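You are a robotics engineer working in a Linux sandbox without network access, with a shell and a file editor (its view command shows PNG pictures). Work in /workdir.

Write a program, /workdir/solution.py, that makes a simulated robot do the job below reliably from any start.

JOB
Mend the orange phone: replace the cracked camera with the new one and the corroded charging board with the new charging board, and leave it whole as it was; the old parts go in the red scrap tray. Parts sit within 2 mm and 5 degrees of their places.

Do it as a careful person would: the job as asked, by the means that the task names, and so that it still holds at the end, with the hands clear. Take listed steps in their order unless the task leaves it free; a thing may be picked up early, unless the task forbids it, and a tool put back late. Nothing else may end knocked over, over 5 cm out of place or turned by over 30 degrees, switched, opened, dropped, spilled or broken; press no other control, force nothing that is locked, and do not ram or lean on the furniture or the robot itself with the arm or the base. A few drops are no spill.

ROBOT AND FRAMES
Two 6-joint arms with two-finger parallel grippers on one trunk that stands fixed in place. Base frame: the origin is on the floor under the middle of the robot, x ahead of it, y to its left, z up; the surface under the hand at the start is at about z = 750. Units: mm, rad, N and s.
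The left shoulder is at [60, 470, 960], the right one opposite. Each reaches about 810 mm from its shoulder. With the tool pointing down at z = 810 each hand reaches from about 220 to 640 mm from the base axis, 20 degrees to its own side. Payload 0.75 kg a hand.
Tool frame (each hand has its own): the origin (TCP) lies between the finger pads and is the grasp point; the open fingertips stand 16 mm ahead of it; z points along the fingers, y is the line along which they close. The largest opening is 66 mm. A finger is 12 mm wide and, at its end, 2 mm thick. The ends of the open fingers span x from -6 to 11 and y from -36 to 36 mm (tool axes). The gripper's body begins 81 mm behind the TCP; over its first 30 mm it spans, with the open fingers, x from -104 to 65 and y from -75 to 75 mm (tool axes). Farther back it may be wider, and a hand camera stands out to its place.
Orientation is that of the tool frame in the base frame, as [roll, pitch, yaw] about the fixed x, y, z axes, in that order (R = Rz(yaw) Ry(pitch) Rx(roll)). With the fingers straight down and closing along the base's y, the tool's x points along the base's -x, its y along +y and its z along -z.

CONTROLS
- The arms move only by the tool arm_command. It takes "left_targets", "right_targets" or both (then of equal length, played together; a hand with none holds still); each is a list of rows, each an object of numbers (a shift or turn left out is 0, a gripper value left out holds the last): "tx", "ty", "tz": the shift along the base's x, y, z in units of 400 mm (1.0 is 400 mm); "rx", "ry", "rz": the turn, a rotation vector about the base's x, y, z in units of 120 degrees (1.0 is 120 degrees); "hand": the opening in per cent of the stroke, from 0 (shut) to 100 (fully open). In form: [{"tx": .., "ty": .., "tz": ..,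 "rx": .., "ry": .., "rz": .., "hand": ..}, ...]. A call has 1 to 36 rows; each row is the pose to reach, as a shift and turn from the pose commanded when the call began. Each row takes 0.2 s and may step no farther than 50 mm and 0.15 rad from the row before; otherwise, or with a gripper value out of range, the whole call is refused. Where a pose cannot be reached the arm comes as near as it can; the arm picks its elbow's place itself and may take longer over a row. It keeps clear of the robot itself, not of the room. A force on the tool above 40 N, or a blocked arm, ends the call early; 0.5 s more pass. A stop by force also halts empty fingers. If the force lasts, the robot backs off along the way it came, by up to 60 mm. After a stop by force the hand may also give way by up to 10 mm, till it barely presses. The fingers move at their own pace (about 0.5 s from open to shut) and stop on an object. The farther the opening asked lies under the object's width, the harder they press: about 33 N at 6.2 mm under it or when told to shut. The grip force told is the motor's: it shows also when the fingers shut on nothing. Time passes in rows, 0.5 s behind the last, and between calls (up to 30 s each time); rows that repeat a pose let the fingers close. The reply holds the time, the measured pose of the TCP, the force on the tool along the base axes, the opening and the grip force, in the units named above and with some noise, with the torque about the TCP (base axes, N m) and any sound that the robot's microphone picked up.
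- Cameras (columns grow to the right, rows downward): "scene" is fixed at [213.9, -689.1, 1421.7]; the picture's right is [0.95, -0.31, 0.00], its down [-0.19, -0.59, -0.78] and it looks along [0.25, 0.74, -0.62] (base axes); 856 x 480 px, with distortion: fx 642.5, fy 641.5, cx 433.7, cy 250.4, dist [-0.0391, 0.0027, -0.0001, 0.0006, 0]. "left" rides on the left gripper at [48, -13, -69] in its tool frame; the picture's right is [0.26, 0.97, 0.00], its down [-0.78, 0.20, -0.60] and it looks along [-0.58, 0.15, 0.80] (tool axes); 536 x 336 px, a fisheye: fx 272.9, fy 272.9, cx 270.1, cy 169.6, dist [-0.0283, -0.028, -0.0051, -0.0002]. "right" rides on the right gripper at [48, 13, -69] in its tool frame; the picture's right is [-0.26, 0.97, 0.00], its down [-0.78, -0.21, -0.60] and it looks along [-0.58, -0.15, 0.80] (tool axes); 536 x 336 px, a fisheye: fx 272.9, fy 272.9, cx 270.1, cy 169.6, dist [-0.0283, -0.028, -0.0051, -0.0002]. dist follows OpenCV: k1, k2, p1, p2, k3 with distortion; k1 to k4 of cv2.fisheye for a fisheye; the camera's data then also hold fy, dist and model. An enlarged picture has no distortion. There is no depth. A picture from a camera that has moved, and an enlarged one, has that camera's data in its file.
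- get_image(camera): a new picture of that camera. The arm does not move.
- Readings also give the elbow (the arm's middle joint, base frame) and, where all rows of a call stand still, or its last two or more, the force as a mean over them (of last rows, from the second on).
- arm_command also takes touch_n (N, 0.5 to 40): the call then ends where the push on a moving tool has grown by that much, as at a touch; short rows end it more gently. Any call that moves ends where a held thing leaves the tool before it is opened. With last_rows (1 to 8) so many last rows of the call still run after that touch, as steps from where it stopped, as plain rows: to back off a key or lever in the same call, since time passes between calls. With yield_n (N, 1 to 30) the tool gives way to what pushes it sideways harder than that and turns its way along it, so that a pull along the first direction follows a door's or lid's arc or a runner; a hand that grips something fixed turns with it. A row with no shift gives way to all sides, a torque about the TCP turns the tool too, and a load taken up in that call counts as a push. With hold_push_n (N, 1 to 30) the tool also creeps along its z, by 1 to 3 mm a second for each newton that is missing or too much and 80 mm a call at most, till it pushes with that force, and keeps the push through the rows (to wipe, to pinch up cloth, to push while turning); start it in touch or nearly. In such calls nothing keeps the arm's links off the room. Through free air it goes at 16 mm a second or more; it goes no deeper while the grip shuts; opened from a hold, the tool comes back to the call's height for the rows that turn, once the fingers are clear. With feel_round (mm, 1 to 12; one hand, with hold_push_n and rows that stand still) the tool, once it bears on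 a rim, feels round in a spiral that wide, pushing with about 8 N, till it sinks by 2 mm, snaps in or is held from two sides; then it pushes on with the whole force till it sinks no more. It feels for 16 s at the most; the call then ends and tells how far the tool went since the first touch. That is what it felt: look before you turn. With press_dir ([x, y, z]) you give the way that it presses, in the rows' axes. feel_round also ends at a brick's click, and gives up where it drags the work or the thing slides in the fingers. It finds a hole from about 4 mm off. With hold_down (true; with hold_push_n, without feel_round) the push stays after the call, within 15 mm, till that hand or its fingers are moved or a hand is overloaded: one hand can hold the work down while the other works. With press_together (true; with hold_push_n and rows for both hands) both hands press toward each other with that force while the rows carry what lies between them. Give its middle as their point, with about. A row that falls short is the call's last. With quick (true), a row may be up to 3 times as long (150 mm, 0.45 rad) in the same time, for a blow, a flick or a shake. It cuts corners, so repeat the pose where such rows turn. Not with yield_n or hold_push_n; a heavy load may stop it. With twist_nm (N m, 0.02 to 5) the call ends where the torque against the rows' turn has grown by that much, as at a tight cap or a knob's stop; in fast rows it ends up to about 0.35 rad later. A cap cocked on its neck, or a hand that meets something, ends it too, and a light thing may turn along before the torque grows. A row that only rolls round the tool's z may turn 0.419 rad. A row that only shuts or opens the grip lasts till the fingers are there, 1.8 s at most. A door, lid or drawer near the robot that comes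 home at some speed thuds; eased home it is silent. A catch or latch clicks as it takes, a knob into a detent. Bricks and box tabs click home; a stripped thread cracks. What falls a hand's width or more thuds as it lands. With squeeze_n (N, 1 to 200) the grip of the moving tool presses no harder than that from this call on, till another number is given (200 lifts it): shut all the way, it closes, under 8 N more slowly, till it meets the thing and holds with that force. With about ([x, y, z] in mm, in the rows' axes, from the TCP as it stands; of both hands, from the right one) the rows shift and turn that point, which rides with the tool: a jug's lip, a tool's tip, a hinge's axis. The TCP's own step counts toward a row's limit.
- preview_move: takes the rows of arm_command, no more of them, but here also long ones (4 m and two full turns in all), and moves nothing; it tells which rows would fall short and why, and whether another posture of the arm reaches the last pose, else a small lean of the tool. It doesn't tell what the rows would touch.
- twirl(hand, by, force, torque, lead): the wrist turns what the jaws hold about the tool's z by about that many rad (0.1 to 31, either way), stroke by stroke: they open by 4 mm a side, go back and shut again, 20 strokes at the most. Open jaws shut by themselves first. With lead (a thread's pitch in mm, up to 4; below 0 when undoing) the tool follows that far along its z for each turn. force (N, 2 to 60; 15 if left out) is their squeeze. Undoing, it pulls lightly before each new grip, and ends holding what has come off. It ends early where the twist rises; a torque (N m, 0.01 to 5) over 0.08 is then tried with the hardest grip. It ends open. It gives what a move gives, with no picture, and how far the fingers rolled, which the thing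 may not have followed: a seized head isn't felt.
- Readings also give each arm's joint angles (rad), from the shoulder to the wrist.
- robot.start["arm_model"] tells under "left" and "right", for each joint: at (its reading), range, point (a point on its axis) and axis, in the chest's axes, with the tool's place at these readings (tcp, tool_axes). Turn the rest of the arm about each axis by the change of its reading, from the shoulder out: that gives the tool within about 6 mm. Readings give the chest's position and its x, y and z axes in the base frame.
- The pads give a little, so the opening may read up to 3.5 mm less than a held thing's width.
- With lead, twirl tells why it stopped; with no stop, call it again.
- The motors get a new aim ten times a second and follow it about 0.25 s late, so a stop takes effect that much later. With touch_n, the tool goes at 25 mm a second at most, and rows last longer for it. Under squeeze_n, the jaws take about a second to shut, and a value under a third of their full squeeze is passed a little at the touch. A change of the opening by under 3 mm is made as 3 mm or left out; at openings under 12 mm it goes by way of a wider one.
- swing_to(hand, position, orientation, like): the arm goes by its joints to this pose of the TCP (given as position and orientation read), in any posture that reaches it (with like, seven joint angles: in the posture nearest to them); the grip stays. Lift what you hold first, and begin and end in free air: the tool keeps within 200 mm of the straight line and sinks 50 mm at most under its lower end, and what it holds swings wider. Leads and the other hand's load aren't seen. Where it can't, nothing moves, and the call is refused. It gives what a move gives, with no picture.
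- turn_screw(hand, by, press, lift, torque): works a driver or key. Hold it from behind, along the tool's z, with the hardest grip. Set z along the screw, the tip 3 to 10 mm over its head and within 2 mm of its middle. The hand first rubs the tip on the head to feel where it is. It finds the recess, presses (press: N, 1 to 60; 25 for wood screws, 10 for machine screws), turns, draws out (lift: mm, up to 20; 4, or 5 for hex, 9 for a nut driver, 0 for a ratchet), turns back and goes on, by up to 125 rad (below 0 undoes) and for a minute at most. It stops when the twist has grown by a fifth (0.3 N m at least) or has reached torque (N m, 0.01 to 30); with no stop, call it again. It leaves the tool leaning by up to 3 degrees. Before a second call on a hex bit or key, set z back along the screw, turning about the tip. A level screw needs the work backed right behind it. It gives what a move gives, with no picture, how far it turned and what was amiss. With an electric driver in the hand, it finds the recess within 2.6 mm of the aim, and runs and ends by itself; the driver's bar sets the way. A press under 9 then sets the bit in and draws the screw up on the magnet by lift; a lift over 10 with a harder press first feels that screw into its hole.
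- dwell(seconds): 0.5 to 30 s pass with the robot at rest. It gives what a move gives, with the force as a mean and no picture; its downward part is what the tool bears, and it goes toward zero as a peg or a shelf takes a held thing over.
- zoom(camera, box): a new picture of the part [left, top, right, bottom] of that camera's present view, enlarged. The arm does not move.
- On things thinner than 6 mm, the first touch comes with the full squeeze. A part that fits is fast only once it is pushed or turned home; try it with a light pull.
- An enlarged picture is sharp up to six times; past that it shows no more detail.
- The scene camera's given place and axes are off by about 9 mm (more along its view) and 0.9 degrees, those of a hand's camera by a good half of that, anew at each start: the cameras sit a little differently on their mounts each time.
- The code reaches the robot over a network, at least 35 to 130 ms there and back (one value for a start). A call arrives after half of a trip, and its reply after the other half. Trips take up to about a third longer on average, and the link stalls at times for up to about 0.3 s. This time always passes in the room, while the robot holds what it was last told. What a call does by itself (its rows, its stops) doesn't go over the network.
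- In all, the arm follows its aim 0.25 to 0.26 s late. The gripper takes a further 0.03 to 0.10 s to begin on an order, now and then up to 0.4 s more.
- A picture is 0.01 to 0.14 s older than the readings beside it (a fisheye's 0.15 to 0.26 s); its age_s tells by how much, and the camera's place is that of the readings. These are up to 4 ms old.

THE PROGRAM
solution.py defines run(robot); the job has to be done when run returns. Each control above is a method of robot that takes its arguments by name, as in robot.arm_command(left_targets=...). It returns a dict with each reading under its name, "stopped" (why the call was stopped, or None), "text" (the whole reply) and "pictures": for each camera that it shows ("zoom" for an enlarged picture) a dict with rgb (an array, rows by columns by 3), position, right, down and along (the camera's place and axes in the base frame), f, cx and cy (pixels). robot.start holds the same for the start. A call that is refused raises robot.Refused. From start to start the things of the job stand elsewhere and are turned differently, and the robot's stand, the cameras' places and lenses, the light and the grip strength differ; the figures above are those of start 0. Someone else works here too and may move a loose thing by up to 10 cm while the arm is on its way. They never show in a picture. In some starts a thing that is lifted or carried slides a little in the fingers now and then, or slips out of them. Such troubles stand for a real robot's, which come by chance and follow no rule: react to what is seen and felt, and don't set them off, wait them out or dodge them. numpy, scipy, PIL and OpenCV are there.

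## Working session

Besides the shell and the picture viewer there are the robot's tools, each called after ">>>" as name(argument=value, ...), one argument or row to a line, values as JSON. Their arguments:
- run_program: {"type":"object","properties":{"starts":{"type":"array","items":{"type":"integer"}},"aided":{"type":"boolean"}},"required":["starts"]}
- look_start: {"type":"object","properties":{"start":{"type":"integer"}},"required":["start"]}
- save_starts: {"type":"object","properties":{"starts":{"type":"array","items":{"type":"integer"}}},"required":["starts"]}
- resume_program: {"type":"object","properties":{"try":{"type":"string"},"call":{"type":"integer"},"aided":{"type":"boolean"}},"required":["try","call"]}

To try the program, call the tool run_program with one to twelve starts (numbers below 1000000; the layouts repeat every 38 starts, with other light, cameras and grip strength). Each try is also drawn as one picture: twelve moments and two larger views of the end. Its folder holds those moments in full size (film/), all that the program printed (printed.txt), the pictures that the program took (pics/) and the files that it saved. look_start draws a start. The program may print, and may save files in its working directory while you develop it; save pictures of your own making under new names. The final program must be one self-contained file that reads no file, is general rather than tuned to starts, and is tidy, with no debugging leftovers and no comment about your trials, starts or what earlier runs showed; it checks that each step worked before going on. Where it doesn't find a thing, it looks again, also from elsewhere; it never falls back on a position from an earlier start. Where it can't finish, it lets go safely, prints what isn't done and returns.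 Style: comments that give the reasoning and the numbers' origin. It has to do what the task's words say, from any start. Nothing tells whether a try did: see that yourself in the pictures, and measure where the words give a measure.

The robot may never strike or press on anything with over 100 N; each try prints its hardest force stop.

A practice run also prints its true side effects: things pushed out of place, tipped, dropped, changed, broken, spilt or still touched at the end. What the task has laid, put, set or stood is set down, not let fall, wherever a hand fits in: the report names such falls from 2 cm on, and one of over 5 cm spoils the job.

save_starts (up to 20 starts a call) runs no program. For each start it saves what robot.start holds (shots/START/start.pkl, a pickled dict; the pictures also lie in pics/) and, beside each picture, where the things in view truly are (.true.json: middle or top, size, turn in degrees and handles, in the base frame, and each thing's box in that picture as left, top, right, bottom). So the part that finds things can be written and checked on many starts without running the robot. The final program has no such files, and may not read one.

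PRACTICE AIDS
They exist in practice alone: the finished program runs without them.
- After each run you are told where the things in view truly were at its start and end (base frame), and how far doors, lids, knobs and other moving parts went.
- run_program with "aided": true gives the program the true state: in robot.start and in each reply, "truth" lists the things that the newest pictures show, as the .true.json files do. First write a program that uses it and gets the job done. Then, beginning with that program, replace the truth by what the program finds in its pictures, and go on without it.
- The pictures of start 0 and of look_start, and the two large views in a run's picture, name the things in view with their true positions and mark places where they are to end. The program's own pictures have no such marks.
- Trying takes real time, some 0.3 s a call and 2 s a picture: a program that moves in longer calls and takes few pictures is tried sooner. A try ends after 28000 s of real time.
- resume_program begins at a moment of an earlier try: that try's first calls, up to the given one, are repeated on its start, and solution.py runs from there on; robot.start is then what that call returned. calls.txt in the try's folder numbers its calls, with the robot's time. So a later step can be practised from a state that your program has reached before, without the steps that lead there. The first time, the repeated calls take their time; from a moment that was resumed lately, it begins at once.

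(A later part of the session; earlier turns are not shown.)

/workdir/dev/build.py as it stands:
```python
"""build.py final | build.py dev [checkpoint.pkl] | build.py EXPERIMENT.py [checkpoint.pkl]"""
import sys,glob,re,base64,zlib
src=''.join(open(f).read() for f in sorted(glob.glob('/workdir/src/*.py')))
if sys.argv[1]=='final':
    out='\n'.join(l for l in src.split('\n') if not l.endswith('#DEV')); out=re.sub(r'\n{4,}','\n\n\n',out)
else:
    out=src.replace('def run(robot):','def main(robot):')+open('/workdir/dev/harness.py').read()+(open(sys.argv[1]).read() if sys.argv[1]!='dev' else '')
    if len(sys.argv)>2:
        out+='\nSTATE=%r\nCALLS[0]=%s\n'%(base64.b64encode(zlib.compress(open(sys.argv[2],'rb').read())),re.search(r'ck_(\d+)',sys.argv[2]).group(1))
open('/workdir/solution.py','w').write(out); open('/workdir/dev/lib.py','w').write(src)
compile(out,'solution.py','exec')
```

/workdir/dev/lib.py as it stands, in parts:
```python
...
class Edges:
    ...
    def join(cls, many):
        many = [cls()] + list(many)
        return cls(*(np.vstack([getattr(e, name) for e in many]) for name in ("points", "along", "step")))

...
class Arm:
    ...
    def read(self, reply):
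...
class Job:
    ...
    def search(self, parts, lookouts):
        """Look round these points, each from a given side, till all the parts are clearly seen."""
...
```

```bash
cd /workdir && grep -E "DROP" runs/044_start235/out.txt; for f in runs/0[2-4]*_start*/out.txt; do awk -v f=$f '/inspected phone back/ && /\|true/ {split($0,a,"\\|true"); n=split(a[2],b," "); t=b[n-1]; if (t>8) print f, substr($0,1,130)} /MISHAP.*phone back/ {print f, $0}' $f; done | grep -v 044_start237 | cut -c6-170 | head -50; awk -F'[][]' '$2>=701 && $2<=760' runs/044_start237/out.txt | grep -v spot | cut -c1-170
```

```text
[176] DROP cracked camera [50.3  38.05 47.41] yaw -0
021_start4/out.txt [85] inspected phone back [  1.59 -61.5   44.49] yaw 0.6 tilt 1.6 |true [  0. -48.   0.] 0 38 0.32
021_start4/out.txt [100] inspected phone back [ -8.06 -56.32  34.12] yaw -0.2 tilt 6.2 |true [  0. -48.   0.] 0 38 0.33
021_start4/out.txt [106] inspected phone back [ -8.05 -56.24  33.91] yaw -0.4 tilt 6.5 |true [  0. -48.   0.] 0 38 0.33
021_start4/out.txt [115] inspected phone back [ -0.05 -46.09  19.18] yaw 0.0 tilt 38.0 |true [  0. -48.   0.] 0 38 0.84
025_start4/out.txt [82] inspected phone back [  2.05 -58.    48.85] yaw 0.3 tilt 18.4 |true [  0. -48.   0.] 0 38 0.29
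025_start4/out.txt [97] inspected phone back [ -8.05 -56.49  34.49] yaw -0.4 tilt 5.6 |true [  0. -48.   0.] 0 38 0.33
025_start4/out.txt [103] inspected phone back [ -8.07 -56.24  34.45] yaw -0.2 tilt 5.9 |true [  0. -48.   0.] 0 38 0.32
025_start4/out.txt [112] inspected phone back [  0.25 -46.06  18.91] yaw 0.0 tilt 37.9 |true [  0. -48.   0.] 0 38 0.86
025_start4/out.txt [126] inspected phone back [ -0.32 -66.9   10.13] yaw 3.2 tilt 38.3 |true [  0. -48.   0.] 0 38 0.18
025_start4/out.txt [141] inspected phone back [ -8.23 -56.33  34.92] yaw -0.3 tilt 5.1 |true [  0. -48.   0.] 0 38 0.33
025_start4/out.txt [147] inspected phone back [ -8.19 -56.45  35.33] yaw -0.3 tilt 3.9 |true [  0. -48.   0.] 0 38 0.33
025_start4/out.txt [156] inspected phone back [  0.33 -45.86  19.16] yaw 0.1 tilt 38.0 |true [  0. -48.   0.] 0 38 0.85
025_start4/out.txt [171] inspected phone back [  0.73 -62.11  10.87] yaw 2.4 tilt 38.4 |true [  0. -48.   0.] 0 38 0.21
025_start4/out.txt [186] inspected phone back [ -8.27 -56.39  35.01] yaw -0.5 tilt 4.3 |true [  0. -48.   0.] 0 38 0.33
025_start4/out.txt [192] inspected phone back [ -8.31 -56.36  34.99] yaw -0.4 tilt 4.5 |true [  0. -48.   0.] 0 38 0.33
025_start4/out.txt [201] inspected phone back [  0.35 -45.86  19.27] yaw 0.1 tilt 37.9 |true [  0. -48.   0.] 0 38 0.84
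025_start4/out.txt [215] inspected phone back [ -0.17 -65.57  10.85] yaw 3.1 tilt 38.3 |true [  0. -48.   0.] 0 38 0.17
025_start4/out.txt [230] inspected phone back [ -8.27 -56.27  34.57] yaw -0.4 tilt 5.3 |true [  0. -48.   0.] 0 38 0.32
025_start4/out.txt [236] inspected phone back [ -8.23 -56.34  34.89] yaw -0.5 tilt 4.7 |true [  0. -48.   0.] 0 38 0.32
025_start4/out.txt [245] inspected phone back [  0.58 -45.74  19.33] yaw 0.0 tilt 37.9 |true [  0. -48.   0.] 0 38 0.87
025_start4/out.txt [259] inspected phone back [ -0.34 -67.85   9.3 ] yaw 3.0 tilt 38.2 |true [  0. -48.   0.] 0 38 0.18
025_start4/out.txt [274] inspected phone back [ -8.24 -56.15  34.  ] yaw -0.5 tilt 6.7 |true [  0. -48.   0.] 0 38 0.32
025_start4/out.txt [280] inspected phone back [  1.29 -56.77  41.09] yaw 0.2 tilt 6.1 |true [  0. -48.   0.] 0 38 0.29
025_start4/out.txt [289] inspected phone back [  0.35 -45.9   19.23] yaw 0.1 tilt 38.0 |true [  0. -48.   0.] 0 38 0.83
025_start4/out.txt [303] inspected phone back [ -0.06 -65.4   10.76] yaw 3.1 tilt 38.3 |true [  0. -48.   0.] 0 38 0.17
025_start4/out.txt [318] inspected phone back [ -8.21 -56.41  35.11] yaw -0.3 tilt 4.2 |true [  0. -48.   0.] 0 38 0.34
025_start4/out.txt [324] inspected phone back [-15.45 -56.3   36.72] yaw 0.3 tilt 1.0 |true [  0. -48.   0.] 0 38 0.26
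025_start4/out.txt [333] inspected phone back [  0.27 -45.89  19.54] yaw 0.1 tilt 38.0 |true [  0. -48.   0.] 0 38 0.83
025_start4/out.txt [347] inspected phone back [ -0.31 -67.1    9.96] yaw 3.1 tilt 38.2 |true [  0. -48.   0.] 0 38 0.20
025_start4/out.txt [362] inspected phone back [-12.95 -56.13  34.36] yaw -0.9 tilt 7.4 |true [  0. -48.   0.] 0 38 0.28
025_start4/out.txt [368] inspected phone back [ -9.17 -56.16  33.9 ] yaw -0.6 tilt 7.0 |true [  0. -48.   0.] 0 38 0.29
025_start4/out.txt [377] inspected phone back [  0.44 -45.91  19.22] yaw 0.1 tilt 38.0 |true [  0. -48.   0.] 0 38 0.85
025_start4/out.txt [392] inspected phone back [ -0.03 -65.57  10.86] yaw 3.2 tilt 38.2 |true [  0. -48.   0.] 0 38 0.17
025_start4/out.txt [407] inspected phone back [ -9.16 -56.25  34.36] yaw -0.5 tilt 6.5 |true [  0. -48.   0.] 0 38 0.32
025_start4/out.txt [413] inspected phone back [-19.45 -56.98  37.48] yaw 179.5 tilt 1.5 |true [  0. -48.   0.] 0 38 0.28
025_start4/out.txt [422] inspected phone back [  0.5  -45.9   19.26] yaw 0.2 tilt 38.0 |true [  0. -48.   0.] 0 38 0.84
025_start4/out.txt [437] inspected phone back [ -0.02 -65.57  10.87] yaw 3.2 tilt 38.2 |true [  0. -48.   0.] 0 38 0.17
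025_start4/out.txt [452] inspected phone back [ -8.15 -56.42  35.1 ] yaw -0.2 tilt 4.4 |true [  0. -48.   0.] 0 38 0.34
025_start4/out.txt [458] inspected phone back [ -8.46 -56.48  35.18] yaw -0.4 tilt 4.4 |true [  0. -48.   0.] 0 38 0.32
025_start4/out.txt [467] inspected phone back [  0.53 -45.88  19.2 ] yaw 0.2 tilt 38.0 |true [  0. -48.   0.] 0 38 0.84
025_start4/out.txt [481] inspected phone back [  0.05 -65.59  10.82] yaw 3.2 tilt 38.3 |true [  0. -48.   0.] 0 38 0.18
025_start4/out.txt [496] inspected phone back [ -8.08 -56.4   34.79] yaw -0.3 tilt 5.1 |true [  0. -48.   0.] 0 38 0.33
025_start4/out.txt [502] inspected phone back [ -8.49 -56.5   35.22] yaw -0.4 tilt 4.5 |true [  0. -48.   0.] 0 38 0.33
025_start4/out.txt [511] inspected phone back [  0.51 -45.96  19.34] yaw 0.2 tilt 38.0 |true [  0. -48.   0.] 0 38 0.84
025_start4/out.txt [525] inspected phone back [  1.07 -66.18   7.25] yaw 2.5 tilt 38.7 |true [  0. -48.   0.] 0 38 0.21
025_start4/out.txt [540] inspected phone back [-12.94 -55.63  33.14] yaw -1.0 tilt 10.6 |true [  0. -48.   0.] 0 38 0.36
025_start4/out.txt [546] inspected phone back [ -8.09 -56.12  33.76] yaw -0.4 tilt 6.9 |true [  0. -48.   0.] 0 38 0.30
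025_start4/out.txt [555] inspected phone back [  0.85 -45.92  19.01] yaw 0.2 tilt 37.8 |true [  0. -48.   0.] 0 38 0.87
025_start4/out.txt [569] inspected phone back [ -0.04 -65.62  11.02] yaw 3.2 tilt 38.2 |true [  0. -48.   0.] 0 38 0.18
025_start4/out.txt [584] inspected phone back [ -8.2  -56.51  35.12] yaw -0.2 tilt 4.4 |true [  0. -48.   0.] 0 38 0.33
[701] located right [ 433.16 -159.41  106.14] [ 0.1  -0.29 -0.24] [ 0.08 -0.2   0.06] 0.88
[701] inspected phone back [  1.4  -56.19  19.21] yaw 4.0 tilt 37.7 |true [  1. -58.   0.] 4 38 0.97
[701] PLAN in the phone right grip [0. 0.] 0 lean 0 phone back [-0.  -0.  33.1] yaw -0.0 tilt 0.0 off [-0. -0.  0.]  12.9
[705] located right [ 457.95 -169.51   52.23] [-0.17  0.85  0.28] [-0.37  0.1  -0.07] 0.82
[705] see phone back [  1.47 -56.1   19.01] yaw 4.1 tilt 37.7 |true [  1. -58.   0.] 4 38 0.98
[708] located right [ 458.82 -161.01   42.62] [ 0.16 -0.16  0.07] [ 0.14 -0.04  0.06] 0.85
[708] see phone back [  1.47 -56.11  18.95] yaw 4.1 tilt 37.8 |true [  1. -58.   0.] 4 38 0.97
[709]       settle 0 [-0.09  0.28 -0.03] [ 0.14  0.23 -0.13]
[710]    down [-0.12 -3.23  0.95] [-0.27 -0.01  0.14]
[711]       settle 1 [-0.08  1.04 -0.67] [ 0.27  0.1  -0.13]
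[712] gripped 56.1 [ 1.43 -1.02  0.3 ]
[712] MISHAP the fingers have missed the phone back
[718] located right [ 404.81 -141.94  104.92] [-0.26 -0.4  -0.06] [ 0.13  0.11 -0.09] 0.91
[721] located right [ 422.99 -179.46  105.78] [ 0.15 -0.04 -0.25] [ 0.07 -0.13  0.05] 0.92
[721] inspected phone back [  2.76 -53.27  19.26] yaw 3.7 tilt 37.7 |true [  3. -55.   0.] 4 38 0.96
[721] PLAN in the phone right grip [0. 0.] 0 lean 0 phone back [-0.  -0.  33.1] yaw -0.0 tilt 0.0 off [-0. -0.  0.]  13.8
[725] located right [ 459.21 -165.15   52.49] [-0.31  0.34  0.06] [-0.21  0.03 -0.02] 0.83
[725] see phone back [  2.99 -53.11  19.07] yaw 3.8 tilt 37.7 |true [  3. -55.   0.] 4 38 0.98
[728] located right [ 460.09 -157.97   41.83] [0.14 0.29 0.13] [-0.41  0.13 -0.06] 0.84
[728] see phone back [  2.97 -52.91  18.91] yaw 3.7 tilt 37.7 |true [  3. -55.   0.] 4 38 0.97
[729]       settle 0 [-0.12  0.33  0.38] [ 0.17 -0.26 -0.04]
[730]    down [-1.18 -2.91  0.45] [-0.14  0.6   0.21]
[734]       settle 4 [-0.46  1.09 -1.27] [ 0.02 -0.35  0.38]
[737] located right [ 460.77 -157.85   42.7 ] [-0.02 -0.03  0.31] [-0.01 -0.   -0.06] 0.83
[737] see phone back [  3.1  -52.93  18.56] yaw 5.2 tilt 37.7 |true [  3. -56.   0.] 6 38 0.86
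[738]       settle 0 [ 0.03 -0.33 -0.88] [ 0.11 -0.31  0.35]
[739]    down [-1.03 -2.44  1.  ] [-0.15  0.69 -0.12]
[743]       settle 4 [-1.4   0.9  -1.24] [-0.26 -0.1   0.28]
[746] located right [ 460.68 -157.78   42.57] [ 0.04 -0.45 -0.07] [ 0.17 -0.01  0.16] 0.82
[746] see phone back [  3.05 -53.55  18.27] yaw 5.2 tilt 37.7 |true [  3. -56.   0.] 6 38 0.84
[750]       settle 3 [ 0.05 -0.28 -0.88] [-0.03 -0.06 -0.01]
[751]    down [ 0.42 -3.74  1.51] [-0.06  0.39  0.02]
[755]       settle 4 [-1.93  2.26 -1.42] [ 0.04 -0.01  0.11]
[757]    TRUTH moved phone back [453.0, -150.0, 772.0] -> [457.0, -190.0, 775.0] 96.0 135
[758] located right [ 460.87 -158.37   42.57] [ 0.24  0.23 -0.17] [-0.09 -0.08 -0.06] 0.77
[758] see phone back [  2.83 -55.87  16.49] yaw 3.5 tilt 37.7 |true [  7. -96.   0.] 186 135 0.17
[758] MISHAP the phone back is not where it was
```

```bash
cd /workdir && grep -E "DROP|MISHAP|STOPPED|PLAN|inspected" runs/044_start242/out.txt | cut -c1-150 | sed -n 5,70p | awk 'NR%1==0' | head -60
```

```text
[51] PLAN aside right grip [0. 0.] 0 lean 0 phone back [  -0.01 -105.     -0.  ] yaw 0.0 tilt 0.0  1.3
[77] PLAN aside right grip [-5.  0.] 0 lean 0 battery [-120.01 -119.99    0.  ] yaw 0.0 tilt 0.0  1.9
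[102] PLAN aside right grip [-50.7   0. ] 0 lean 0 speaker housing [-120.    -44.99    0.  ] yaw 30.0 tilt 0.0  4.2
[120] DROP speaker housing [-91.77 -81.34  32.76] yaw 18
[122] MISHAP dropped on purpose
[132] inspected speaker housing [-93.39 -79.48   2.38] yaw 29.8 tilt 10.8 |true [-93. -79.   0.] 30 11 0.70
[143] inspected speaker housing [-93.39 -79.43   2.53] yaw 29.7 tilt 10.9 |true [-93. -79.   0.] 30 11 0.73
[151] inspected speaker housing [-93.58 -79.58   2.71] yaw 29.8 tilt 10.9 |true [-93. -79.   0.] 30 11 0.71
[162] inspected speaker housing [-140.89 -118.28   -3.71] yaw 176.2 tilt 24.5 |true [-93. -79.   0.] 30 11 0.83
[170] inspected speaker housing [-138.54 -117.64   -1.85] yaw 178.6 tilt 4.3 |true [-93. -79.   0.] 30 11 0.75
[181] inspected speaker housing [-93.43 -79.44   2.55] yaw 29.8 tilt 10.9 |true [-93. -79.   0.] 30 11 0.72
[189] inspected speaker housing [-93.42 -79.44   2.55] yaw 29.8 tilt 10.9 |true [-93. -79.   0.] 30 11 0.71
[200] inspected speaker housing [-93.44 -79.43   2.53] yaw 29.8 tilt 10.9 |true [-93. -79.   0.] 30 11 0.72
[208] inspected speaker housing [-93.41 -79.43   2.53] yaw 29.8 tilt 10.9 |true [-93. -79.   0.] 30 11 0.72
[219] inspected speaker housing [-139.57 -121.72   -2.66] yaw -179.4 tilt 12.2 |true [-93. -79.   0.] 30 11 0.80
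[227] inspected speaker housing [-138.56 -117.65   -1.73] yaw 178.6 tilt 4.2 |true [-93. -79.   0.] 30 11 0.74
[238] inspected speaker housing [-140.29 -117.49   -2.82] yaw 178.0 tilt 18.2 |true [-93. -79.   0.] 30 11 0.87
[246] inspected speaker housing [-93.4  -79.43   2.52] yaw 29.8 tilt 10.9 |true [-93. -79.   0.] 30 11 0.73
[246] PLAN aside right grip [-50.7   0. ] 0 lean 6 speaker housing [ -45.02 -165.     -0.  ] yaw 90.0 tilt 0.0  6.7
[272] PLAN aside right grip [46.  0.] 0 lean 6 mainboard cover [  29.98 -165.     -0.  ] yaw 90.0 tilt 0.0  5.4
[301] PLAN in the scrap tray right grip [51. 17.] 0 lean 24 cracked camera [ 40.05 125.02   4.01] yaw 45.0 tilt 0.0  7.4
[326] PLAN in the phone right grip [51. 17.] 90 lean 18 new camera [51.  17.  32.7] yaw -0.0 tilt 0.0 off [0. 0. 0.]  6.3
[374] PLAN down on the way right grip [-48.   0.] 0 lean 0 corroded charging board [-89.99  75.01   0.  ] yaw 0.0 tilt 0.0  7.6
[401] PLAN in the scrap tray left grip [-48.   0.] 0 lean 6 corroded charging board [ 65.76 142.49   4.13] yaw -45.0 tilt 0.0  2.2
[422] MISHAP the fingers have missed the corroded charging board
[431] inspected corroded charging board [-89.91  74.54   0.14] yaw 0.0 tilt 0.2 |true [-90.  75.   0.] 0 0 0.91
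[431] PLAN in the scrap tray left grip [-48.   0.] 0 lean 6 corroded charging board [ 65.76 142.49   4.13] yaw -45.0 tilt 0.0  2.6
[449] DROP corroded charging board [ 40.43 130.39  29.21] yaw -37
[451] MISHAP dropped on purpose
[461] inspected corroded charging board [ 46.69 129.66  10.74] yaw -44.4 tilt 22.8 |true [ 47. 130.  -3.] -42 23 0.70
[470] inspected corroded charging board [ 46.65 129.71  10.65] yaw -44.4 tilt 22.9 |true [ 47. 130.  -3.] -42 23 0.71
[476] inspected corroded charging board [ 46.63 129.71  10.72] yaw -44.4 tilt 23.0 |true [ 47. 130.  -3.] -42 23 0.70
[485] inspected corroded charging board [ 46.78 129.6   10.61] yaw -44.4 tilt 23.0 |true [ 47. 130.  -3.] -42 23 0.66
[494] inspected corroded charging board [ 46.62 129.7   10.87] yaw -44.3 tilt 22.9 |true [ 47. 130.  -3.] -42 23 0.70
[500] inspected corroded charging board [ 46.67 129.69  10.83] yaw -44.4 tilt 22.9 |true [ 47. 130.  -3.] -42 23 0.69
[509] inspected corroded charging board [ 46.6  129.73  10.88] yaw -44.4 tilt 22.9 |true [ 47. 130.  -3.] -42 23 0.68
[515] inspected corroded charging board [ 46.66 129.7   10.81] yaw -44.4 tilt 22.8 |true [ 47. 130.  -3.] -42 23 0.68
[524] inspected corroded charging board [ 46.63 129.71  10.76] yaw -44.4 tilt 23.0 |true [ 47. 130.  -3.] -42 23 0.68
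[530] inspected corroded charging board [ 46.7  129.68  10.78] yaw -44.4 tilt 22.9 |true [ 47. 130.  -3.] -42 23 0.70
[539] inspected corroded charging board [ 46.67 129.68  10.69] yaw -44.4 tilt 22.9 |true [ 47. 130.  -3.] -42 23 0.68
[545] inspected corroded charging board [ 46.69 129.68  10.77] yaw -44.4 tilt 22.9 |true [ 47. 130.  -3.] -42 23 0.70
[554] inspected corroded charging board [ 46.68 129.69  10.78] yaw -44.4 tilt 22.9 |true [ 47. 130.  -3.] -42 23 0.67
[560] inspected corroded charging board [ 46.71 129.68  10.79] yaw -44.4 tilt 22.9 |true [ 47. 130.  -3.] -42 23 0.68
[560] PLAN in the scrap tray left grip [-48.   0.] 0 lean 12 corroded charging board [ 80.76 147.49   4.13] yaw -30.0 tilt 0.0  6.9
[592] PLAN in the phone right grip [-48.   0.] 0 lean 6 new charging board [-21.85   0.    32.8 ] yaw -0.0 tilt 0.0 off [0. 0. 0.]  1.9
[688] PLAN in the phone right grip [46.  0.] 0 lean 6 mainboard cover [46.   0.  33.1] yaw -0.0 tilt 0.0 off [0. 0. 0.]  1.7
[707] MISHAP stopped in row 23 (right hand): the held thing left the tool; the commanded pose is now the measured one
[717] inspected mainboard cover [ 43.13 -90.71   5.99] yaw 9.1 tilt 0.8 |true [ 43. -91.   6.] 9 0 0.93
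[717] PLAN in the phone right grip [46.  0.] 0 lean 6 mainboard cover [46.   0.  33.1] yaw -0.0 tilt 0.0 off [0. 0. 0.]  2.0
[761] PLAN in the phone right grip [-50.7   0. ] 0 lean 0 speaker housing [-50.65   0.    33.1 ] yaw -0.0 tilt 0.0 off [0. 0. 0.]  1.3
[802] PLAN in the phone right grip [-5.  0.] 0 lean 0 battery [-5.   0.  33.5] yaw -0.0 tilt 0.0 off [0. 0. 0.]  0.2
[820] DROP battery [-5.86 -1.3  45.81] yaw -0
[822] MISHAP dropped on purpose
[832] inspected battery [-6.44 -1.76 34.63] yaw -0.3 tilt 0.3 off [-1.44 -1.76  1.13] |true [-7. -2. 35.] 0 0 1.00
[832] PLAN in the phone right grip [-5.  0.] 0 lean 0 battery [-5.   0.  33.5] yaw -0.0 tilt 0.0 off [0. 0. 0.]  1.7
[862] PLAN in the phone right grip [0. 0.] 0 lean 0 phone back [-0.   0.  33.1] yaw -0.0 tilt 0.0 off [-0.  0.  0.]  0.2
[917] inspected scrap tray [ 68.61 143.6    2.83] yaw -90.0 tilt 2.0 |true [ 70. 144.   0.] 0 0 0.86
[923] inspected corroded charging board [ 78.69 143.65   5.3 ] yaw -29.5 tilt 1.1 |true [ 81. 144.   4.] -30 0 0.71
[931] inspected cracked camera [ 38.9  126.17   5.53] yaw -44.4 tilt 1.2 |true [ 41. 127.   4.] 45 0 0.74
```

```bash
cd /workdir && cat > /tmp/drops.py <<'EOF'
import glob,re,collections
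rows=[]
for d in sorted(glob.glob('/workdir/runs/*_start*')):
    try: L=open(d+'/out.txt').read().split('\n')
    except: continue
    for i,l in enumerate(L):
        m=re.search(r'DROP ([a-z ]+) \[(.*)\] yaw (\S+)',l)
        if m:
            for k in L[i+1:i+80]:
                n=re.search(r'inspected %s .*\|true \[(.*)\] (\S+) (\S+)'%m.group(1),k)
                if n: rows.append((d[14:],m.group(1),' '.join('%.0f'%float(x) for x in m.group(2).split()),' '.join(n.group(1).split()),int(n.group(3)))); break
c=collections.Counter(r[1] for r in rows); print(c)
print(collections.Counter(r[1] for r in rows if r[4]>60))
for r in rows:
    if 'camera' in r[1] or 'back' in r[1]: print(r)
EOF
python3 /tmp/drops.py; ls dev; grep -E "MISHAP|PLAN|load cracked" runs/041_start231/out.txt | sed -n 5,12p | cut -c1-140
```

```text
Counter({'new charging board': 73, 'speaker housing': 60, 'corroded charging board': 55, 'mainboard cover': 53, 'phone back': 29, 'battery': 28, 'cracked camera': 6, 'new camera': 3})
Counter({'speaker housing': 9, 'cracked camera': 3, 'new charging board': 1, 'new camera': 1})
('029_start39', 'phone back', '-1 -73 43', '-1. -80. 0.', 7)
('029_start39', 'phone back', '-0 -105 24', '0. -105. 0.', 0)
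('029_start40', 'phone back', '-0 -40 47', '-5. -61. 0.', 31)
('029_start41', 'phone back', '0 -46 47', '-7. -50. 0.', 38)
('029_start41', 'cracked camera', '-23 65 30', '-23. 66. 0.', 0)
('029_start41', 'phone back', '-1 -74 43', '-1. -72. 0.', 9)
('029_start43', 'phone back', '0 -45 48', '-2. -49. 0.', 38)
('029_start43', 'phone back', '-2 -99 25', '-2. -100. 0.', 0)
('029_start49', 'new camera', '-26 113 27', '-11. 122. 0.', 180)
('029_start50', 'phone back', '0 -72 45', '0. -79. 0.', 7)
('029_start50', 'phone back', '-2 -82 35', '0. -80. 0.', 7)
('029_start50', 'phone back', '0 -81 33', '1. -80. 0.', 7)
('029_start50', 'cracked camera', '41 99 35', '37. 114. 4.', 90)
('030_start76', 'phone back', '-0 -54 47', '-1. -48. 0.', 38)
('030_start76', 'phone back', '1 -55 42', '1. -48. 0.', 38)
('030_start77', 'phone back', '-1 -79 33', '-1. -79. 0.', 7)
('030_start77', 'phone back', '-0 -52 47', '4. -49. 0.', 38)
('030_start78', 'phone back', '-0 -69 45', '2. -67. 0.', 31)
('030_start79', 'phone back', '1 -86 35', '1. -86. 0.', 0)
('030_start79', 'cracked camera', '-49 87 25', '-48. 87. 0.', 0)
('030_start79', 'cracked camera', '37 139 31', '-11. 130. 0.', 180)
('030_start79', 'new camera', '-87 86 25', '-88. 86. 0.', 0)
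('030_start80', 'phone back', '0 -67 46', '0. -59. 0.', 32)
('030_start80', 'new camera', '51 58 42', '51. 59. 0.', 0)
('030_start81', 'phone back', '0 -69 46', '-5. -73. 0.', 9)
('030_start87', 'phone back', '-1 -91 26', '-1. -91. 0.', 0)
('030_start87', 'phone back', '-0 -38 47', '-1. -48. 0.', 38)
('030_start89', 'phone back', '2 -71 44', '1. -77. 0.', 7)
('030_start92', 'phone back', '-0 -11 47', '-1. -12. 31.', 6)
('041_start205', 'phone back', '-1 -41 46', '3. -49. 0.', 38)
('044_start235', 'cracked camera', '50 38 47', '35. 60. 0.', 90)
('044_start236', 'phone back', '0 -32 47', '4. -54. 0.', 38)
('044_start237', 'phone back', '1 -52 47', '-6. -49. 0.', 38)
('044_start237', 'phone back', '-5 -54 41', '-6. -49. 0.', 38)
('044_start237', 'phone back', '-1 -49 46', '1. -58. 0.', 38)
('044_start240', 'phone back', '-0 -63 46', '-3. -74. 0.', 8)
('044_start240', 'phone back', '-1 -83 30', '-4. -77. 0.', 7)
('044_start241', 'cracked camera', '53 59 51', '52. 59. 0.', 0)
aft.sh
after.py
an1.py
an2.py
an3.py
an4.py
an5.py
an6.py
an7.py
ba.py
ba2.py
base.py
build.py
common.py
common_old.py
drops.py
drops2.py
drops3.py
ed.py
findtest.py
fingerba.py
harness.py
harness_old.py
kin.py
lib.py
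loadtest.py
mont.py
near.py
near2.py
off.py
plot.py
replay.py
res1.py
sag.py
spec.pkl
spec.py
spec2.pkl
sum4.py
sum6.py
t.py
vis.py
x1.py
x2.py
x3.py
x4.py
x5.py
x6.py
zs.py
[157] PLAN down on the way right grip [51. 17.] 0 lean 18 cracked camera [-59.99  90.01  -0.  ] yaw 0.0 tilt 0.0  15.7
[170] load cracked camera [51.16 16.76 34.34] yaw -0.4 tilt 3.1 off [ 0.16 -0.24  1.64] |true [51. 17. 34.] 0 1 0.89 [-0.23  0.03  0.08 -0.1
[174] load cracked camera [51.36 16.43 47.72] yaw -0.9 tilt 2.6 off [ 0.36 -0.57 15.02] |true [52. 17. 48.] 0 0 0.67 [-0.11  0.02  0.02 -0.0
[175] MISHAP stopped in row 20 (right hand): the held thing left the tool; the commanded pose is now the measured one
[187] PLAN in the scrap tray left grip [51. 17.] -90 lean 18 cracked camera [ 65.   162.21   4.  ] yaw 60.0 tilt 0.0  6.9
[216] load cracked camera [-79.02  82.59   1.62] yaw 31.6 tilt 0.3 |true [-79.  83.   0.] 31 179 0.74 [ 1.02 -0.14 -0.5   0.02  0.31  0.01]
[220] load cracked camera [-79.39  84.07  13.69] yaw 31.4 tilt 1.2 |true [-79.  84.  12.] 31 179 0.74 [ 0.1   0.08 -0.09  0.07  0.53 -0.01]
[223] load cracked camera [ 63.56 160.55  28.35] yaw 59.7 tilt 0.2 |true [ 64. 161.  27.] 59 179 0.40 [ 0.04 -0.   -0.08  0.04  0.16 -0.  ]
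```

```bash
cd /workdir && ls src dev && wc -l src/*.py && diff -rq src /tmp/src_bak11; python3 dev/build.py final && wc -l solution.py && grep -n "DEV\|note(\|truth" solution.py; awk 'length>120' solution.py | wc -l
```

```text
dev:
aft.sh
after.py
an1.py
an2.py
an3.py
an4.py
an5.py
an6.py
an7.py
ba.py
ba2.py
base.py
build.py
common.py
common_old.py
drops.py
drops2.py
drops3.py
ed.py
findtest.py
fingerba.py
harness.py
harness_old.py
kin.py
lib.py
loadtest.py
mont.py
near.py
near2.py
off.py
plot.py
replay.py
res1.py
sag.py
spec.pkl
spec.py
spec2.pkl
sum4.py
sum6.py
t.py
vis.py
x1.py
x2.py
x3.py
x4.py
x5.py
x6.py
zs.py

src:
a_head.py
c_vision.py
c_wshapes.py
c_xmodel.py
d_arm.py
e_hand.py
f_job.py
  123 src/a_head.py
  210 src/c_vision.py
  228 src/c_wshapes.py
  137 src/c_xmodel.py
  281 src/d_arm.py
  134 src/e_hand.py
  712 src/f_job.py
 1825 total
1796 solution.py
0
```

```bash
cd /workdir && cat src/a_head.py src/d_arm.py
```

```text
"""Mend the orange phone: change its camera and its charging board, and close it again.

A part must be set to within about a millimetre and a degree, but the arms' readings are several
times as far off, and their joints stick. So the program goes by what the hand cameras see:

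- All poses are in the station's frame, which is that of the grid printed on the mat. At each look
  the grid and the phone's holder are fitted to the picture, which gives the hand's true pose.
- Each thing has a model of a few coloured blocks. It is found by its patches of colour and then
  measured by its edges, where it lies and again in the fingers.
- Moves are made in the joints' angles, each aim leading its joint by that joint's friction.
- The job is a list of "bring this part there". Each step is checked by the width in the fingers,
  by pictures and by the sound of the clips. If a part slips or has been moved, it is sought and
  the step is taken up anew from where it lies.

Units are mm, rad and N, and poses are 4 x 4 matrices.
"""
import copy
import time

import cv2
import numpy as np
from scipy.optimize import least_squares
from scipy.spatial import ConvexHull
from scipy.spatial.transform import Rotation


class Mishap(Exception):
    """Something went wrong that a new attempt may put right."""


class Trouble(Exception):
    """A step did not work and could not be put right."""


# ---------------------------------------------------------------- poses

inv = np.linalg.inv
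norm = np.linalg.norm
DEG = np.pi / 180
DOWN = np.diag([-1.0, 1.0, -1.0])  # tool axes with the fingers straight down


def rot(vector):
    """The matrix for a rotation vector."""
    return cv2.Rodrigues(np.array(vector, float))[0]


def rotvec(matrix):
    return Rotation.from_matrix(matrix[:3, :3]).as_rotvec()


def pose(place=(0, 0, 0), axes=np.eye(3)):
    matrix = np.eye(4)
    matrix[:3, :3], matrix[:3, 3] = axes, place
    return matrix


def flat(x, y, z, yaw=0.0):
    """A level pose."""
    return pose((x, y, z), rot((0, 0, yaw)))


def small(change):
    """The pose for six numbers: a shift and a rotation vector."""
    return pose(change[:3], rot(change[3:]))


def six(matrix):
    """A pose as a shift and a rotation vector."""
    return np.r_[matrix[:3, 3], rotvec(matrix)]


def gap(goal, now):
    """Shift and turn from one pose to another, in the axes that both are given in."""
    return np.r_[goal[:3, 3] - now[:3, 3], rotvec(goal[:3, :3] @ now[:3, :3].T)]


def shifted(start, by):
    """The pose moved by a shift (and a turn about its own origin)."""
    by = np.r_[by, 0, 0, 0][:6]
    return pose(start[:3, 3] + by[:3], rot(by[3:]) @ start[:3, :3])


def carry(matrix, points):
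    """Points given in a pose's own frame, in the frame that the pose is given in."""
    return np.asarray(points, float) @ matrix[:3, :3].T + matrix[:3, 3]


def carry_all(matrices, points):
    """The same for many poses at once."""
    return np.einsum("kij,nj->kni", matrices[:, :3, :3], points) + matrices[:, None, :3, 3]


def yaw_of(matrix):
    return np.arctan2(matrix[1, 0], matrix[0, 0])


def heading_of(tools):
    """The way a hand's camera faces, which is the tool's -x."""
    return np.arctan2(-tools[..., 1, 0], -tools[..., 0, 0])


def tilt_of(matrix):
    return np.arccos(np.clip(matrix[2, 2], -1, 1))


def unit(vectors):
    return vectors / np.maximum(norm(vectors, axis=-1, keepdims=True), 1e-9)


def lattice(middle, half, step):
    """Level points in rows and columns round a middle."""
    steps = step * np.arange(-(half // step), half // step + 1)
    return np.stack(np.meshgrid(steps, steps, [0]), -1).reshape(-1, 3) + middle


def spread(mm, degrees):
    """Standard deviations of a pose: one or three values each for shift and turn."""
    return np.r_[np.broadcast_to(mm, 3), np.broadcast_to(degrees, 3) * DEG].astype(float)


def note(*what):  #DEV
    pass  #DEV


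# ---------------------------------------------------------------- arm

JOINTS = [0, 1, 3, 4, 5, 6]  # of the seven readings; the third is no joint
STIFFNESS = np.array([45, 280, 240, 11, 39, 12]) * 1e3  # N mm / rad, from presses on the mat
# A joint moves only while its aim lies outside this band (rad) round it, measured by small steps.
BAND = np.array([5.2, 3.3, 6.7, 1.9, 1.9, 5.9]) * 1e-3
# The arm's weight shifts and widens the bands, by so much for each mm that the tool stands out from the joint.
SAG = np.array([0, 43.5, 32, 40, 20, 0]) * 1e-6
DRAG = np.array([0, 19.7, 0, 0, 0, 0]) * 1e-6
IDLE = np.array([1, 1, 1.5, 3, 1, 5]) * 1e-3  # rad, each worth about half a millimetre
SCATTER = spread(0.5, 0.13)  # by this much the same move ends elsewhere each time
ROW = spread(45, 7.5)  # the longest step that is asked of one row
ELBOW_LEAST = 0.5  # rad; the elbow is straight at 0.2, and near that it answers poorly
WRIST = 200.0  # from the TCP back to the wrist
FULL_REACH = 600.0  # from shoulder to wrist, with the elbow bent that little
REACH = FULL_REACH - 10  # what is planned with, since corrections need some room
TABLE = 750.0


class Arm:
    """One arm: its kinematics, what its pictures have taught about them, and exact moves.

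    Poses are in the station's frame. The readings are some degrees off, which is modelled by
    offsets of the joints, the base and the hand; what is left at the last look is added as it is.
    """

    def __init__(self, robot, side, sounds):
        self.robot, self.side, self.sounds = robot, side, sounds
        model, chest = robot.start["arm_model"][side], np.array(robot.start["chest position"])
        self.zero = np.array(model["at"])[JOINTS]
        self.points = np.array(model["point"])[JOINTS] + chest
        self.axes = unit(np.array(model["axis"])[JOINTS])
        self.home = pose(model["tcp"] + chest, Rotation.from_matrix(np.transpose(model["tool_axes"])).as_matrix())
        self.read(robot.start)
        self.aim = self.q.copy()
        self.bias = np.zeros(6)  # what SAG misses, learned on the way
        self.base = flat(0, 0, -TABLE)  # the base frame in the station's frame
        self.errors = np.zeros(18)
        self.rest = np.zeros(6)
        self.looks = []
        camera = View(robot.start["pictures"][side]).pose
        self.mount = inv(self.reading) @ camera

    # -- kinematics

    def forward(self, q):
        """The tool's pose in the base frame by the readings q, and its Jacobian."""
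        motion, points, axes = np.eye(4), [], []
        for point, axis, angle in zip(self.points, self.axes, q - self.zero):
            points.append(carry(motion, point))
            axes.append(motion[:3, :3] @ axis)
            turn = rot(axis * angle)
            motion = motion @ pose(point - turn @ point, turn)
        tool = motion @ self.home
        return tool, np.vstack([np.cross(axes, tool[:3, 3] - np.array(points)).T, np.transpose(axes)])

    def modelled(self, q, errors):
        """The same in the station's frame, with these errors of the joints, the base and the hand (six each)."""
        tool, jacobian = self.forward(q + errors[:6])
        base = small(errors[6:12]) @ self.base
        return base @ tool @ small(errors[12:]), np.kron(np.eye(2), base[:3, :3]) @ jacobian

    def truly(self, q):
        """The same by all that the pictures have taught."""
        tool, jacobian = self.modelled(q, self.errors)
        return shifted(tool, self.rest), jacobian

    @property
    def tool(self):
        return self.truly(self.q)[0]

    def solve(self, goal, q=None, model=None):
        """The readings at which the tool is at goal; None if the arm does not reach it."""
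        q = np.array(self.q if q is None else q)
        if model is None:
            model, q[2] = self.truly, max(q[2], ELBOW_LEAST)
        scale = np.array([1, 1, 1, 200, 200, 200])
        for _ in range(40):
            tool, jacobian = model(q)
            miss, jacobian = gap(goal, tool) * scale, jacobian * scale[:, None]
            if norm(miss) < 0.01:
                return q
            step = np.linalg.solve(jacobian.T @ jacobian + np.eye(6), jacobian.T @ miss)
            q += step * min(1, 0.2 / abs(step).max())
        return None

    @property
    def shoulder(self):
        return carry(small(self.errors[6:12]) @ self.base, self.points[1]) + self.rest[:3]

    def reach(self, tools):
        """From the shoulder to the wrist, for each of these poses."""
        return tools[..., :3, :] @ inv(small(self.errors[12:])) @ (0, 0, -WRIST, 1) - self.shoulder

    def strain(self, tools):
        """How awkward each of these poses is for the arm; infinite where it is out of bounds."""
        reach = self.reach(tools)
        stretch, heading, lean = norm(reach, axis=-1), heading_of(tools), np.arccos(np.clip(-tools[..., 2, 2], -1, 1))
        skew = heading - np.arctan2(reach[..., 1], reach[..., 0]) / 2
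        strain = (np.maximum(stretch - 565, 0) / 20) ** 2 + (lean / (14 * DEG)) ** 2 + (skew / (70 * DEG)) ** 2
        strain += np.maximum(300 - stretch, 0) / 10  # folded this far, the arm nearly lines up forearm and tool
        within = (stretch > 180) & (stretch < REACH) & (abs(heading) < 102 * DEG) & (lean < 48 * DEG)
        return np.where(within, strain, np.inf)

    def learn(self, tool):
        """Take in that the tool is now seen to be at this pose."""
        fresh = all(abs(q - self.q).max() > 0.06 for q, _ in self.looks)
        if fresh:
            self.looks = self.looks[-24:] + [(self.q.copy(), tool)]
            expected = np.r_[np.array([2, 1, 1, 5, 3, 5]) * DEG, spread((15, 15, 5), (0.3, 0.3, 2)), spread(3, 1)]

            def misses(scaled):
                return np.concatenate([gap(seen, self.modelled(q, scaled * expected)[0]) / spread(0.5, 0.15)
                                       for q, seen in self.looks] + [scaled])
            self.errors = least_squares(misses, self.errors / expected, max_nfev=4).x * expected
        self.rest = gap(tool, self.modelled(self.q, self.errors)[0])

    # -- calls

    def read(self, reply):
        side = self.side
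        axes = Rotation.from_euler("xyz", reply[side + "_orientation"]).as_matrix()
        self.reading = pose(reply[side + "_position"], axes)
        # The pose is told ten times as finely as the angles, so they are worked back from it.
        rough = np.array(reply[side + "_joint angles"])[JOINTS]
        q = self.solve(self.reading, rough, self.forward)
        self.q = rough if q is None else q
        self.force = np.array(reply[side + "_wrist_force"])  #DEV
        self.opening = reply[side + "_opening"]
        self.listen(reply)

    def listen(self, reply):
        for line in reply["text"].splitlines():
            if line.startswith("heard: "):
                self.sounds += line[len("heard: "):].split(", ")

    def call(self, control, **arguments):
        try:
            reply = control(**arguments)
        except self.robot.Refused as refusal:
            raise Mishap(f"the {self.side} arm refused a move: {refusal}") from None
        self.read(reply)
        return reply

    def swing(self, goal):
        """Go to a pose of the base frame by the joints, after which the aim is known exactly."""
        angles = Rotation.from_matrix(goal[:3, :3]).as_euler("xyz")
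        self.call(self.robot.swing_to, hand=self.side, position=goal[:3, 3].tolist(), orientation=angles.tolist())
        aim = self.solve(goal, self.q, self.forward)
        self.aim = self.q.copy() if aim is None else aim

    def reset(self):
        """Learn the aim anew where the arm stands; a stop leaves it in doubt."""
        self.swing(self.forward(self.q + self.lead(0))[0])

    def send(self, aims, opening=None):
        """Play a row for each of these aims (joint angles), and more where they lie far apart."""
        steps = []
        for start, end in zip([self.aim] + aims, aims):
            change = gap(self.forward(end)[0], self.forward(start)[0]) / ROW
            count = 1 + int(max(norm(change[:3]), norm(change[3:])))
            steps += [start + (end - start) * k / count for k in range(1, count + 1)]
        for first in range(0, len(steps), 36):
            start, rows = self.forward(self.aim)[0], []
            for aim in steps[first:first + 36]:
                change = gap(self.forward(aim)[0], start) / spread(400, 120)
                rows.append(dict(zip(("tx", "ty", "tz", "rx", "ry", "rz"), change.tolist())))
                if opening is not None:
                    rows[-1]["hand"] = float(np.clip(100 * opening / STROKE, 0, 100))
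            reply = self.call(self.robot.arm_command, **{self.side + "_targets": rows})
            self.aim = aim
            if reply["stopped"] or "out of reach" in reply["text"]:
                self.aim = self.q + np.clip(0, self.lead(-1), self.lead(1))
                raise Mishap(reply["stopped"] or "a row fell short")

    def fingers(self, opening):
        """Open or shut the fingers with the arm at ease, so that the jolt does not move it."""
        self.send([self.q + self.lead(0)] * 3, opening)

    # -- exact moves

    def lead(self, way, q=None):
        """How far the aims must lie from the joints for these to move this way (-1, 0 or 1 each)."""
        levers = self.forward(self.q if q is None else q)[1][2]
        return SAG * levers + self.bias + way * (BAND + DRAG * abs(levers))

    def follow(self, path, opening=None, free=True, least=IDLE):
        """Go along these readings, with each joint's aim leading it by its friction band.

        A joint that has less than the least to go is left where it sticks, or keeps its lead.
        """
        last = ([self.q] + path)[-2]
        easing = [path[-1] + share * (last - path[-1]) for share in (0.35, 0.12, 0)]  # or the joints overshoot
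        path = np.array([self.q, *path[:-1], *easing])
        way, turned, aims = np.zeros(6), path[0], []
        for k in range(1, len(path)):
            ahead = path[k:] - path[k - 1]
            beyond = abs(ahead) > least
            onward = np.where(beyond.any(0), np.sign(ahead[beyond.argmax(0), range(6)]), way)
            way, turned = onward, np.where(onward == way, turned, path[k - 1])
            if not aims:
                aims.append(path[0] + self.lead(way))  # take up the slack first, so that the path is straight
            aims.append(path[k] + self.lead(way, path[k]))
        self.send(aims + [aims[-1]], opening)
        if free:  # from the joints that have surely moved; slowly, since one move is mostly scatter
            self.bias += 0.06 * (path[-1] - self.q) * (abs(path[-1] - turned) > 0.006)
        note("follow", self.side, path[0], path[-1], self.q, way, turned, free, len(path), np.r_[self.bias, BAND], self.forward(self.q)[1][2])  #DEV

    def path(self, goals, pace):
        """The readings along straight lines through these poses, bent inward where the arm is too short."""
        path, now, q = [], self.tool, self.q
        for goal in goals:
            change = gap(goal, now)
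            count = int(np.ceil(max(norm(change[:3]) / pace, norm(change[3:]) / 0.08, 1)))
            for k in range(1, count + 1):
                tool = shifted(now, change * k / count)
                reach = self.reach(tool)
                q = self.solve(shifted(tool, unit(reach) * min(0, FULL_REACH - norm(reach))), q)
                if q is None or q[2] < ELBOW_LEAST - 0.15:
                    raise Mishap("a place is out of the arm's reach")
                path.append(q)
            now = goal
        return path

    def move(self, *goals, pace=25.0, opening=None, free=True):
        """Go along straight lines through these poses, pace mm a row."""
        self.follow(self.path(goals, pace), opening, free)

    def slant(self):
        """The way the tool goes, for each mm of height, when the shoulder alone turns."""
        way = self.truly(self.q)[1][:, 1]
        return way / way[2]

    def settle(self, goal, within, tries, slanted=False, free=True):
        """Nudge the joints till the tool is within these bounds (mm, rad) of the goal.

        Every joint that is moved misses a little, so as few as will do are moved. With slanted,
        what counts sideways is how far the tool is from the shoulder's arc through the goal.
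        """
        measure = np.eye(6)
        measure[:2, 2] = -self.slant()[:2] * slanted
        measure /= within[:, None]
        for attempt in range(tries + 1):
            tool, jacobian = self.truly(self.q)
            miss, jacobian = measure @ gap(goal, tool), measure @ jacobian
            if abs(miss).max() < 1 or attempt == tries:
                note("settle", attempt, miss * within)  #DEV
                return abs(miss).max() < 1
            scatter = inv(self.forward(self.q)[1]) * SCATTER
            options = []
            for pattern in range(1, 64):
                chosen = [j for j in range(6) if pattern >> j & 1]
                step = np.zeros(6)
                step[chosen] = np.linalg.lstsq(jacobian[:, chosen], miss, rcond=None)[0]
                cost = norm(miss - jacobian @ step) ** 2 + norm(jacobian[:, chosen] @ scatter[chosen]) ** 2
                options.append((cost, pattern, step))
            self.follow([self.q + min(options)[2]], free=free, least=1e-4)

    def sink(self, depth):
        """Go down by the shoulder alone: the other joints stick, so the tool cannot stray sideways."""
        turn = -np.eye(6)[1] * depth / self.truly(self.q)[1][2, 1]
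        self.follow([self.q + share * turn for share in (0.35, 0.7, 1)], free=False, least=1e-4)

    def bear(self, forces):
        """Push straight down with the fingertips, harder step by step (N), till a snap is heard.

        The joints' known stiffness gives the force far better than the readings do.
        """
        q, snaps = self.q, self.sounds.count("snap")
        tool, jacobian = self.truly(q)
        give = jacobian.T @ np.r_[0, 0, -1, np.cross(tool[:3, :3] @ TIPS, (0, 0, -1))] / STIFFNESS
        band = self.lead(1) - self.lead(0)
        for force in forces:
            aim = q + force * give + self.lead(np.clip(force * give / band, -1, 1))
            self.send([(self.aim + aim) / 2] + [aim] * 3)
            note("bear", force, gap(self.tool, tool)[:3], self.force)  #DEV
            if self.sounds.count("snap") > snaps:
                return
        self.send([(self.aim + self.q + self.lead(0)) / 2] + [self.q + self.lead(0)] * 2)
```

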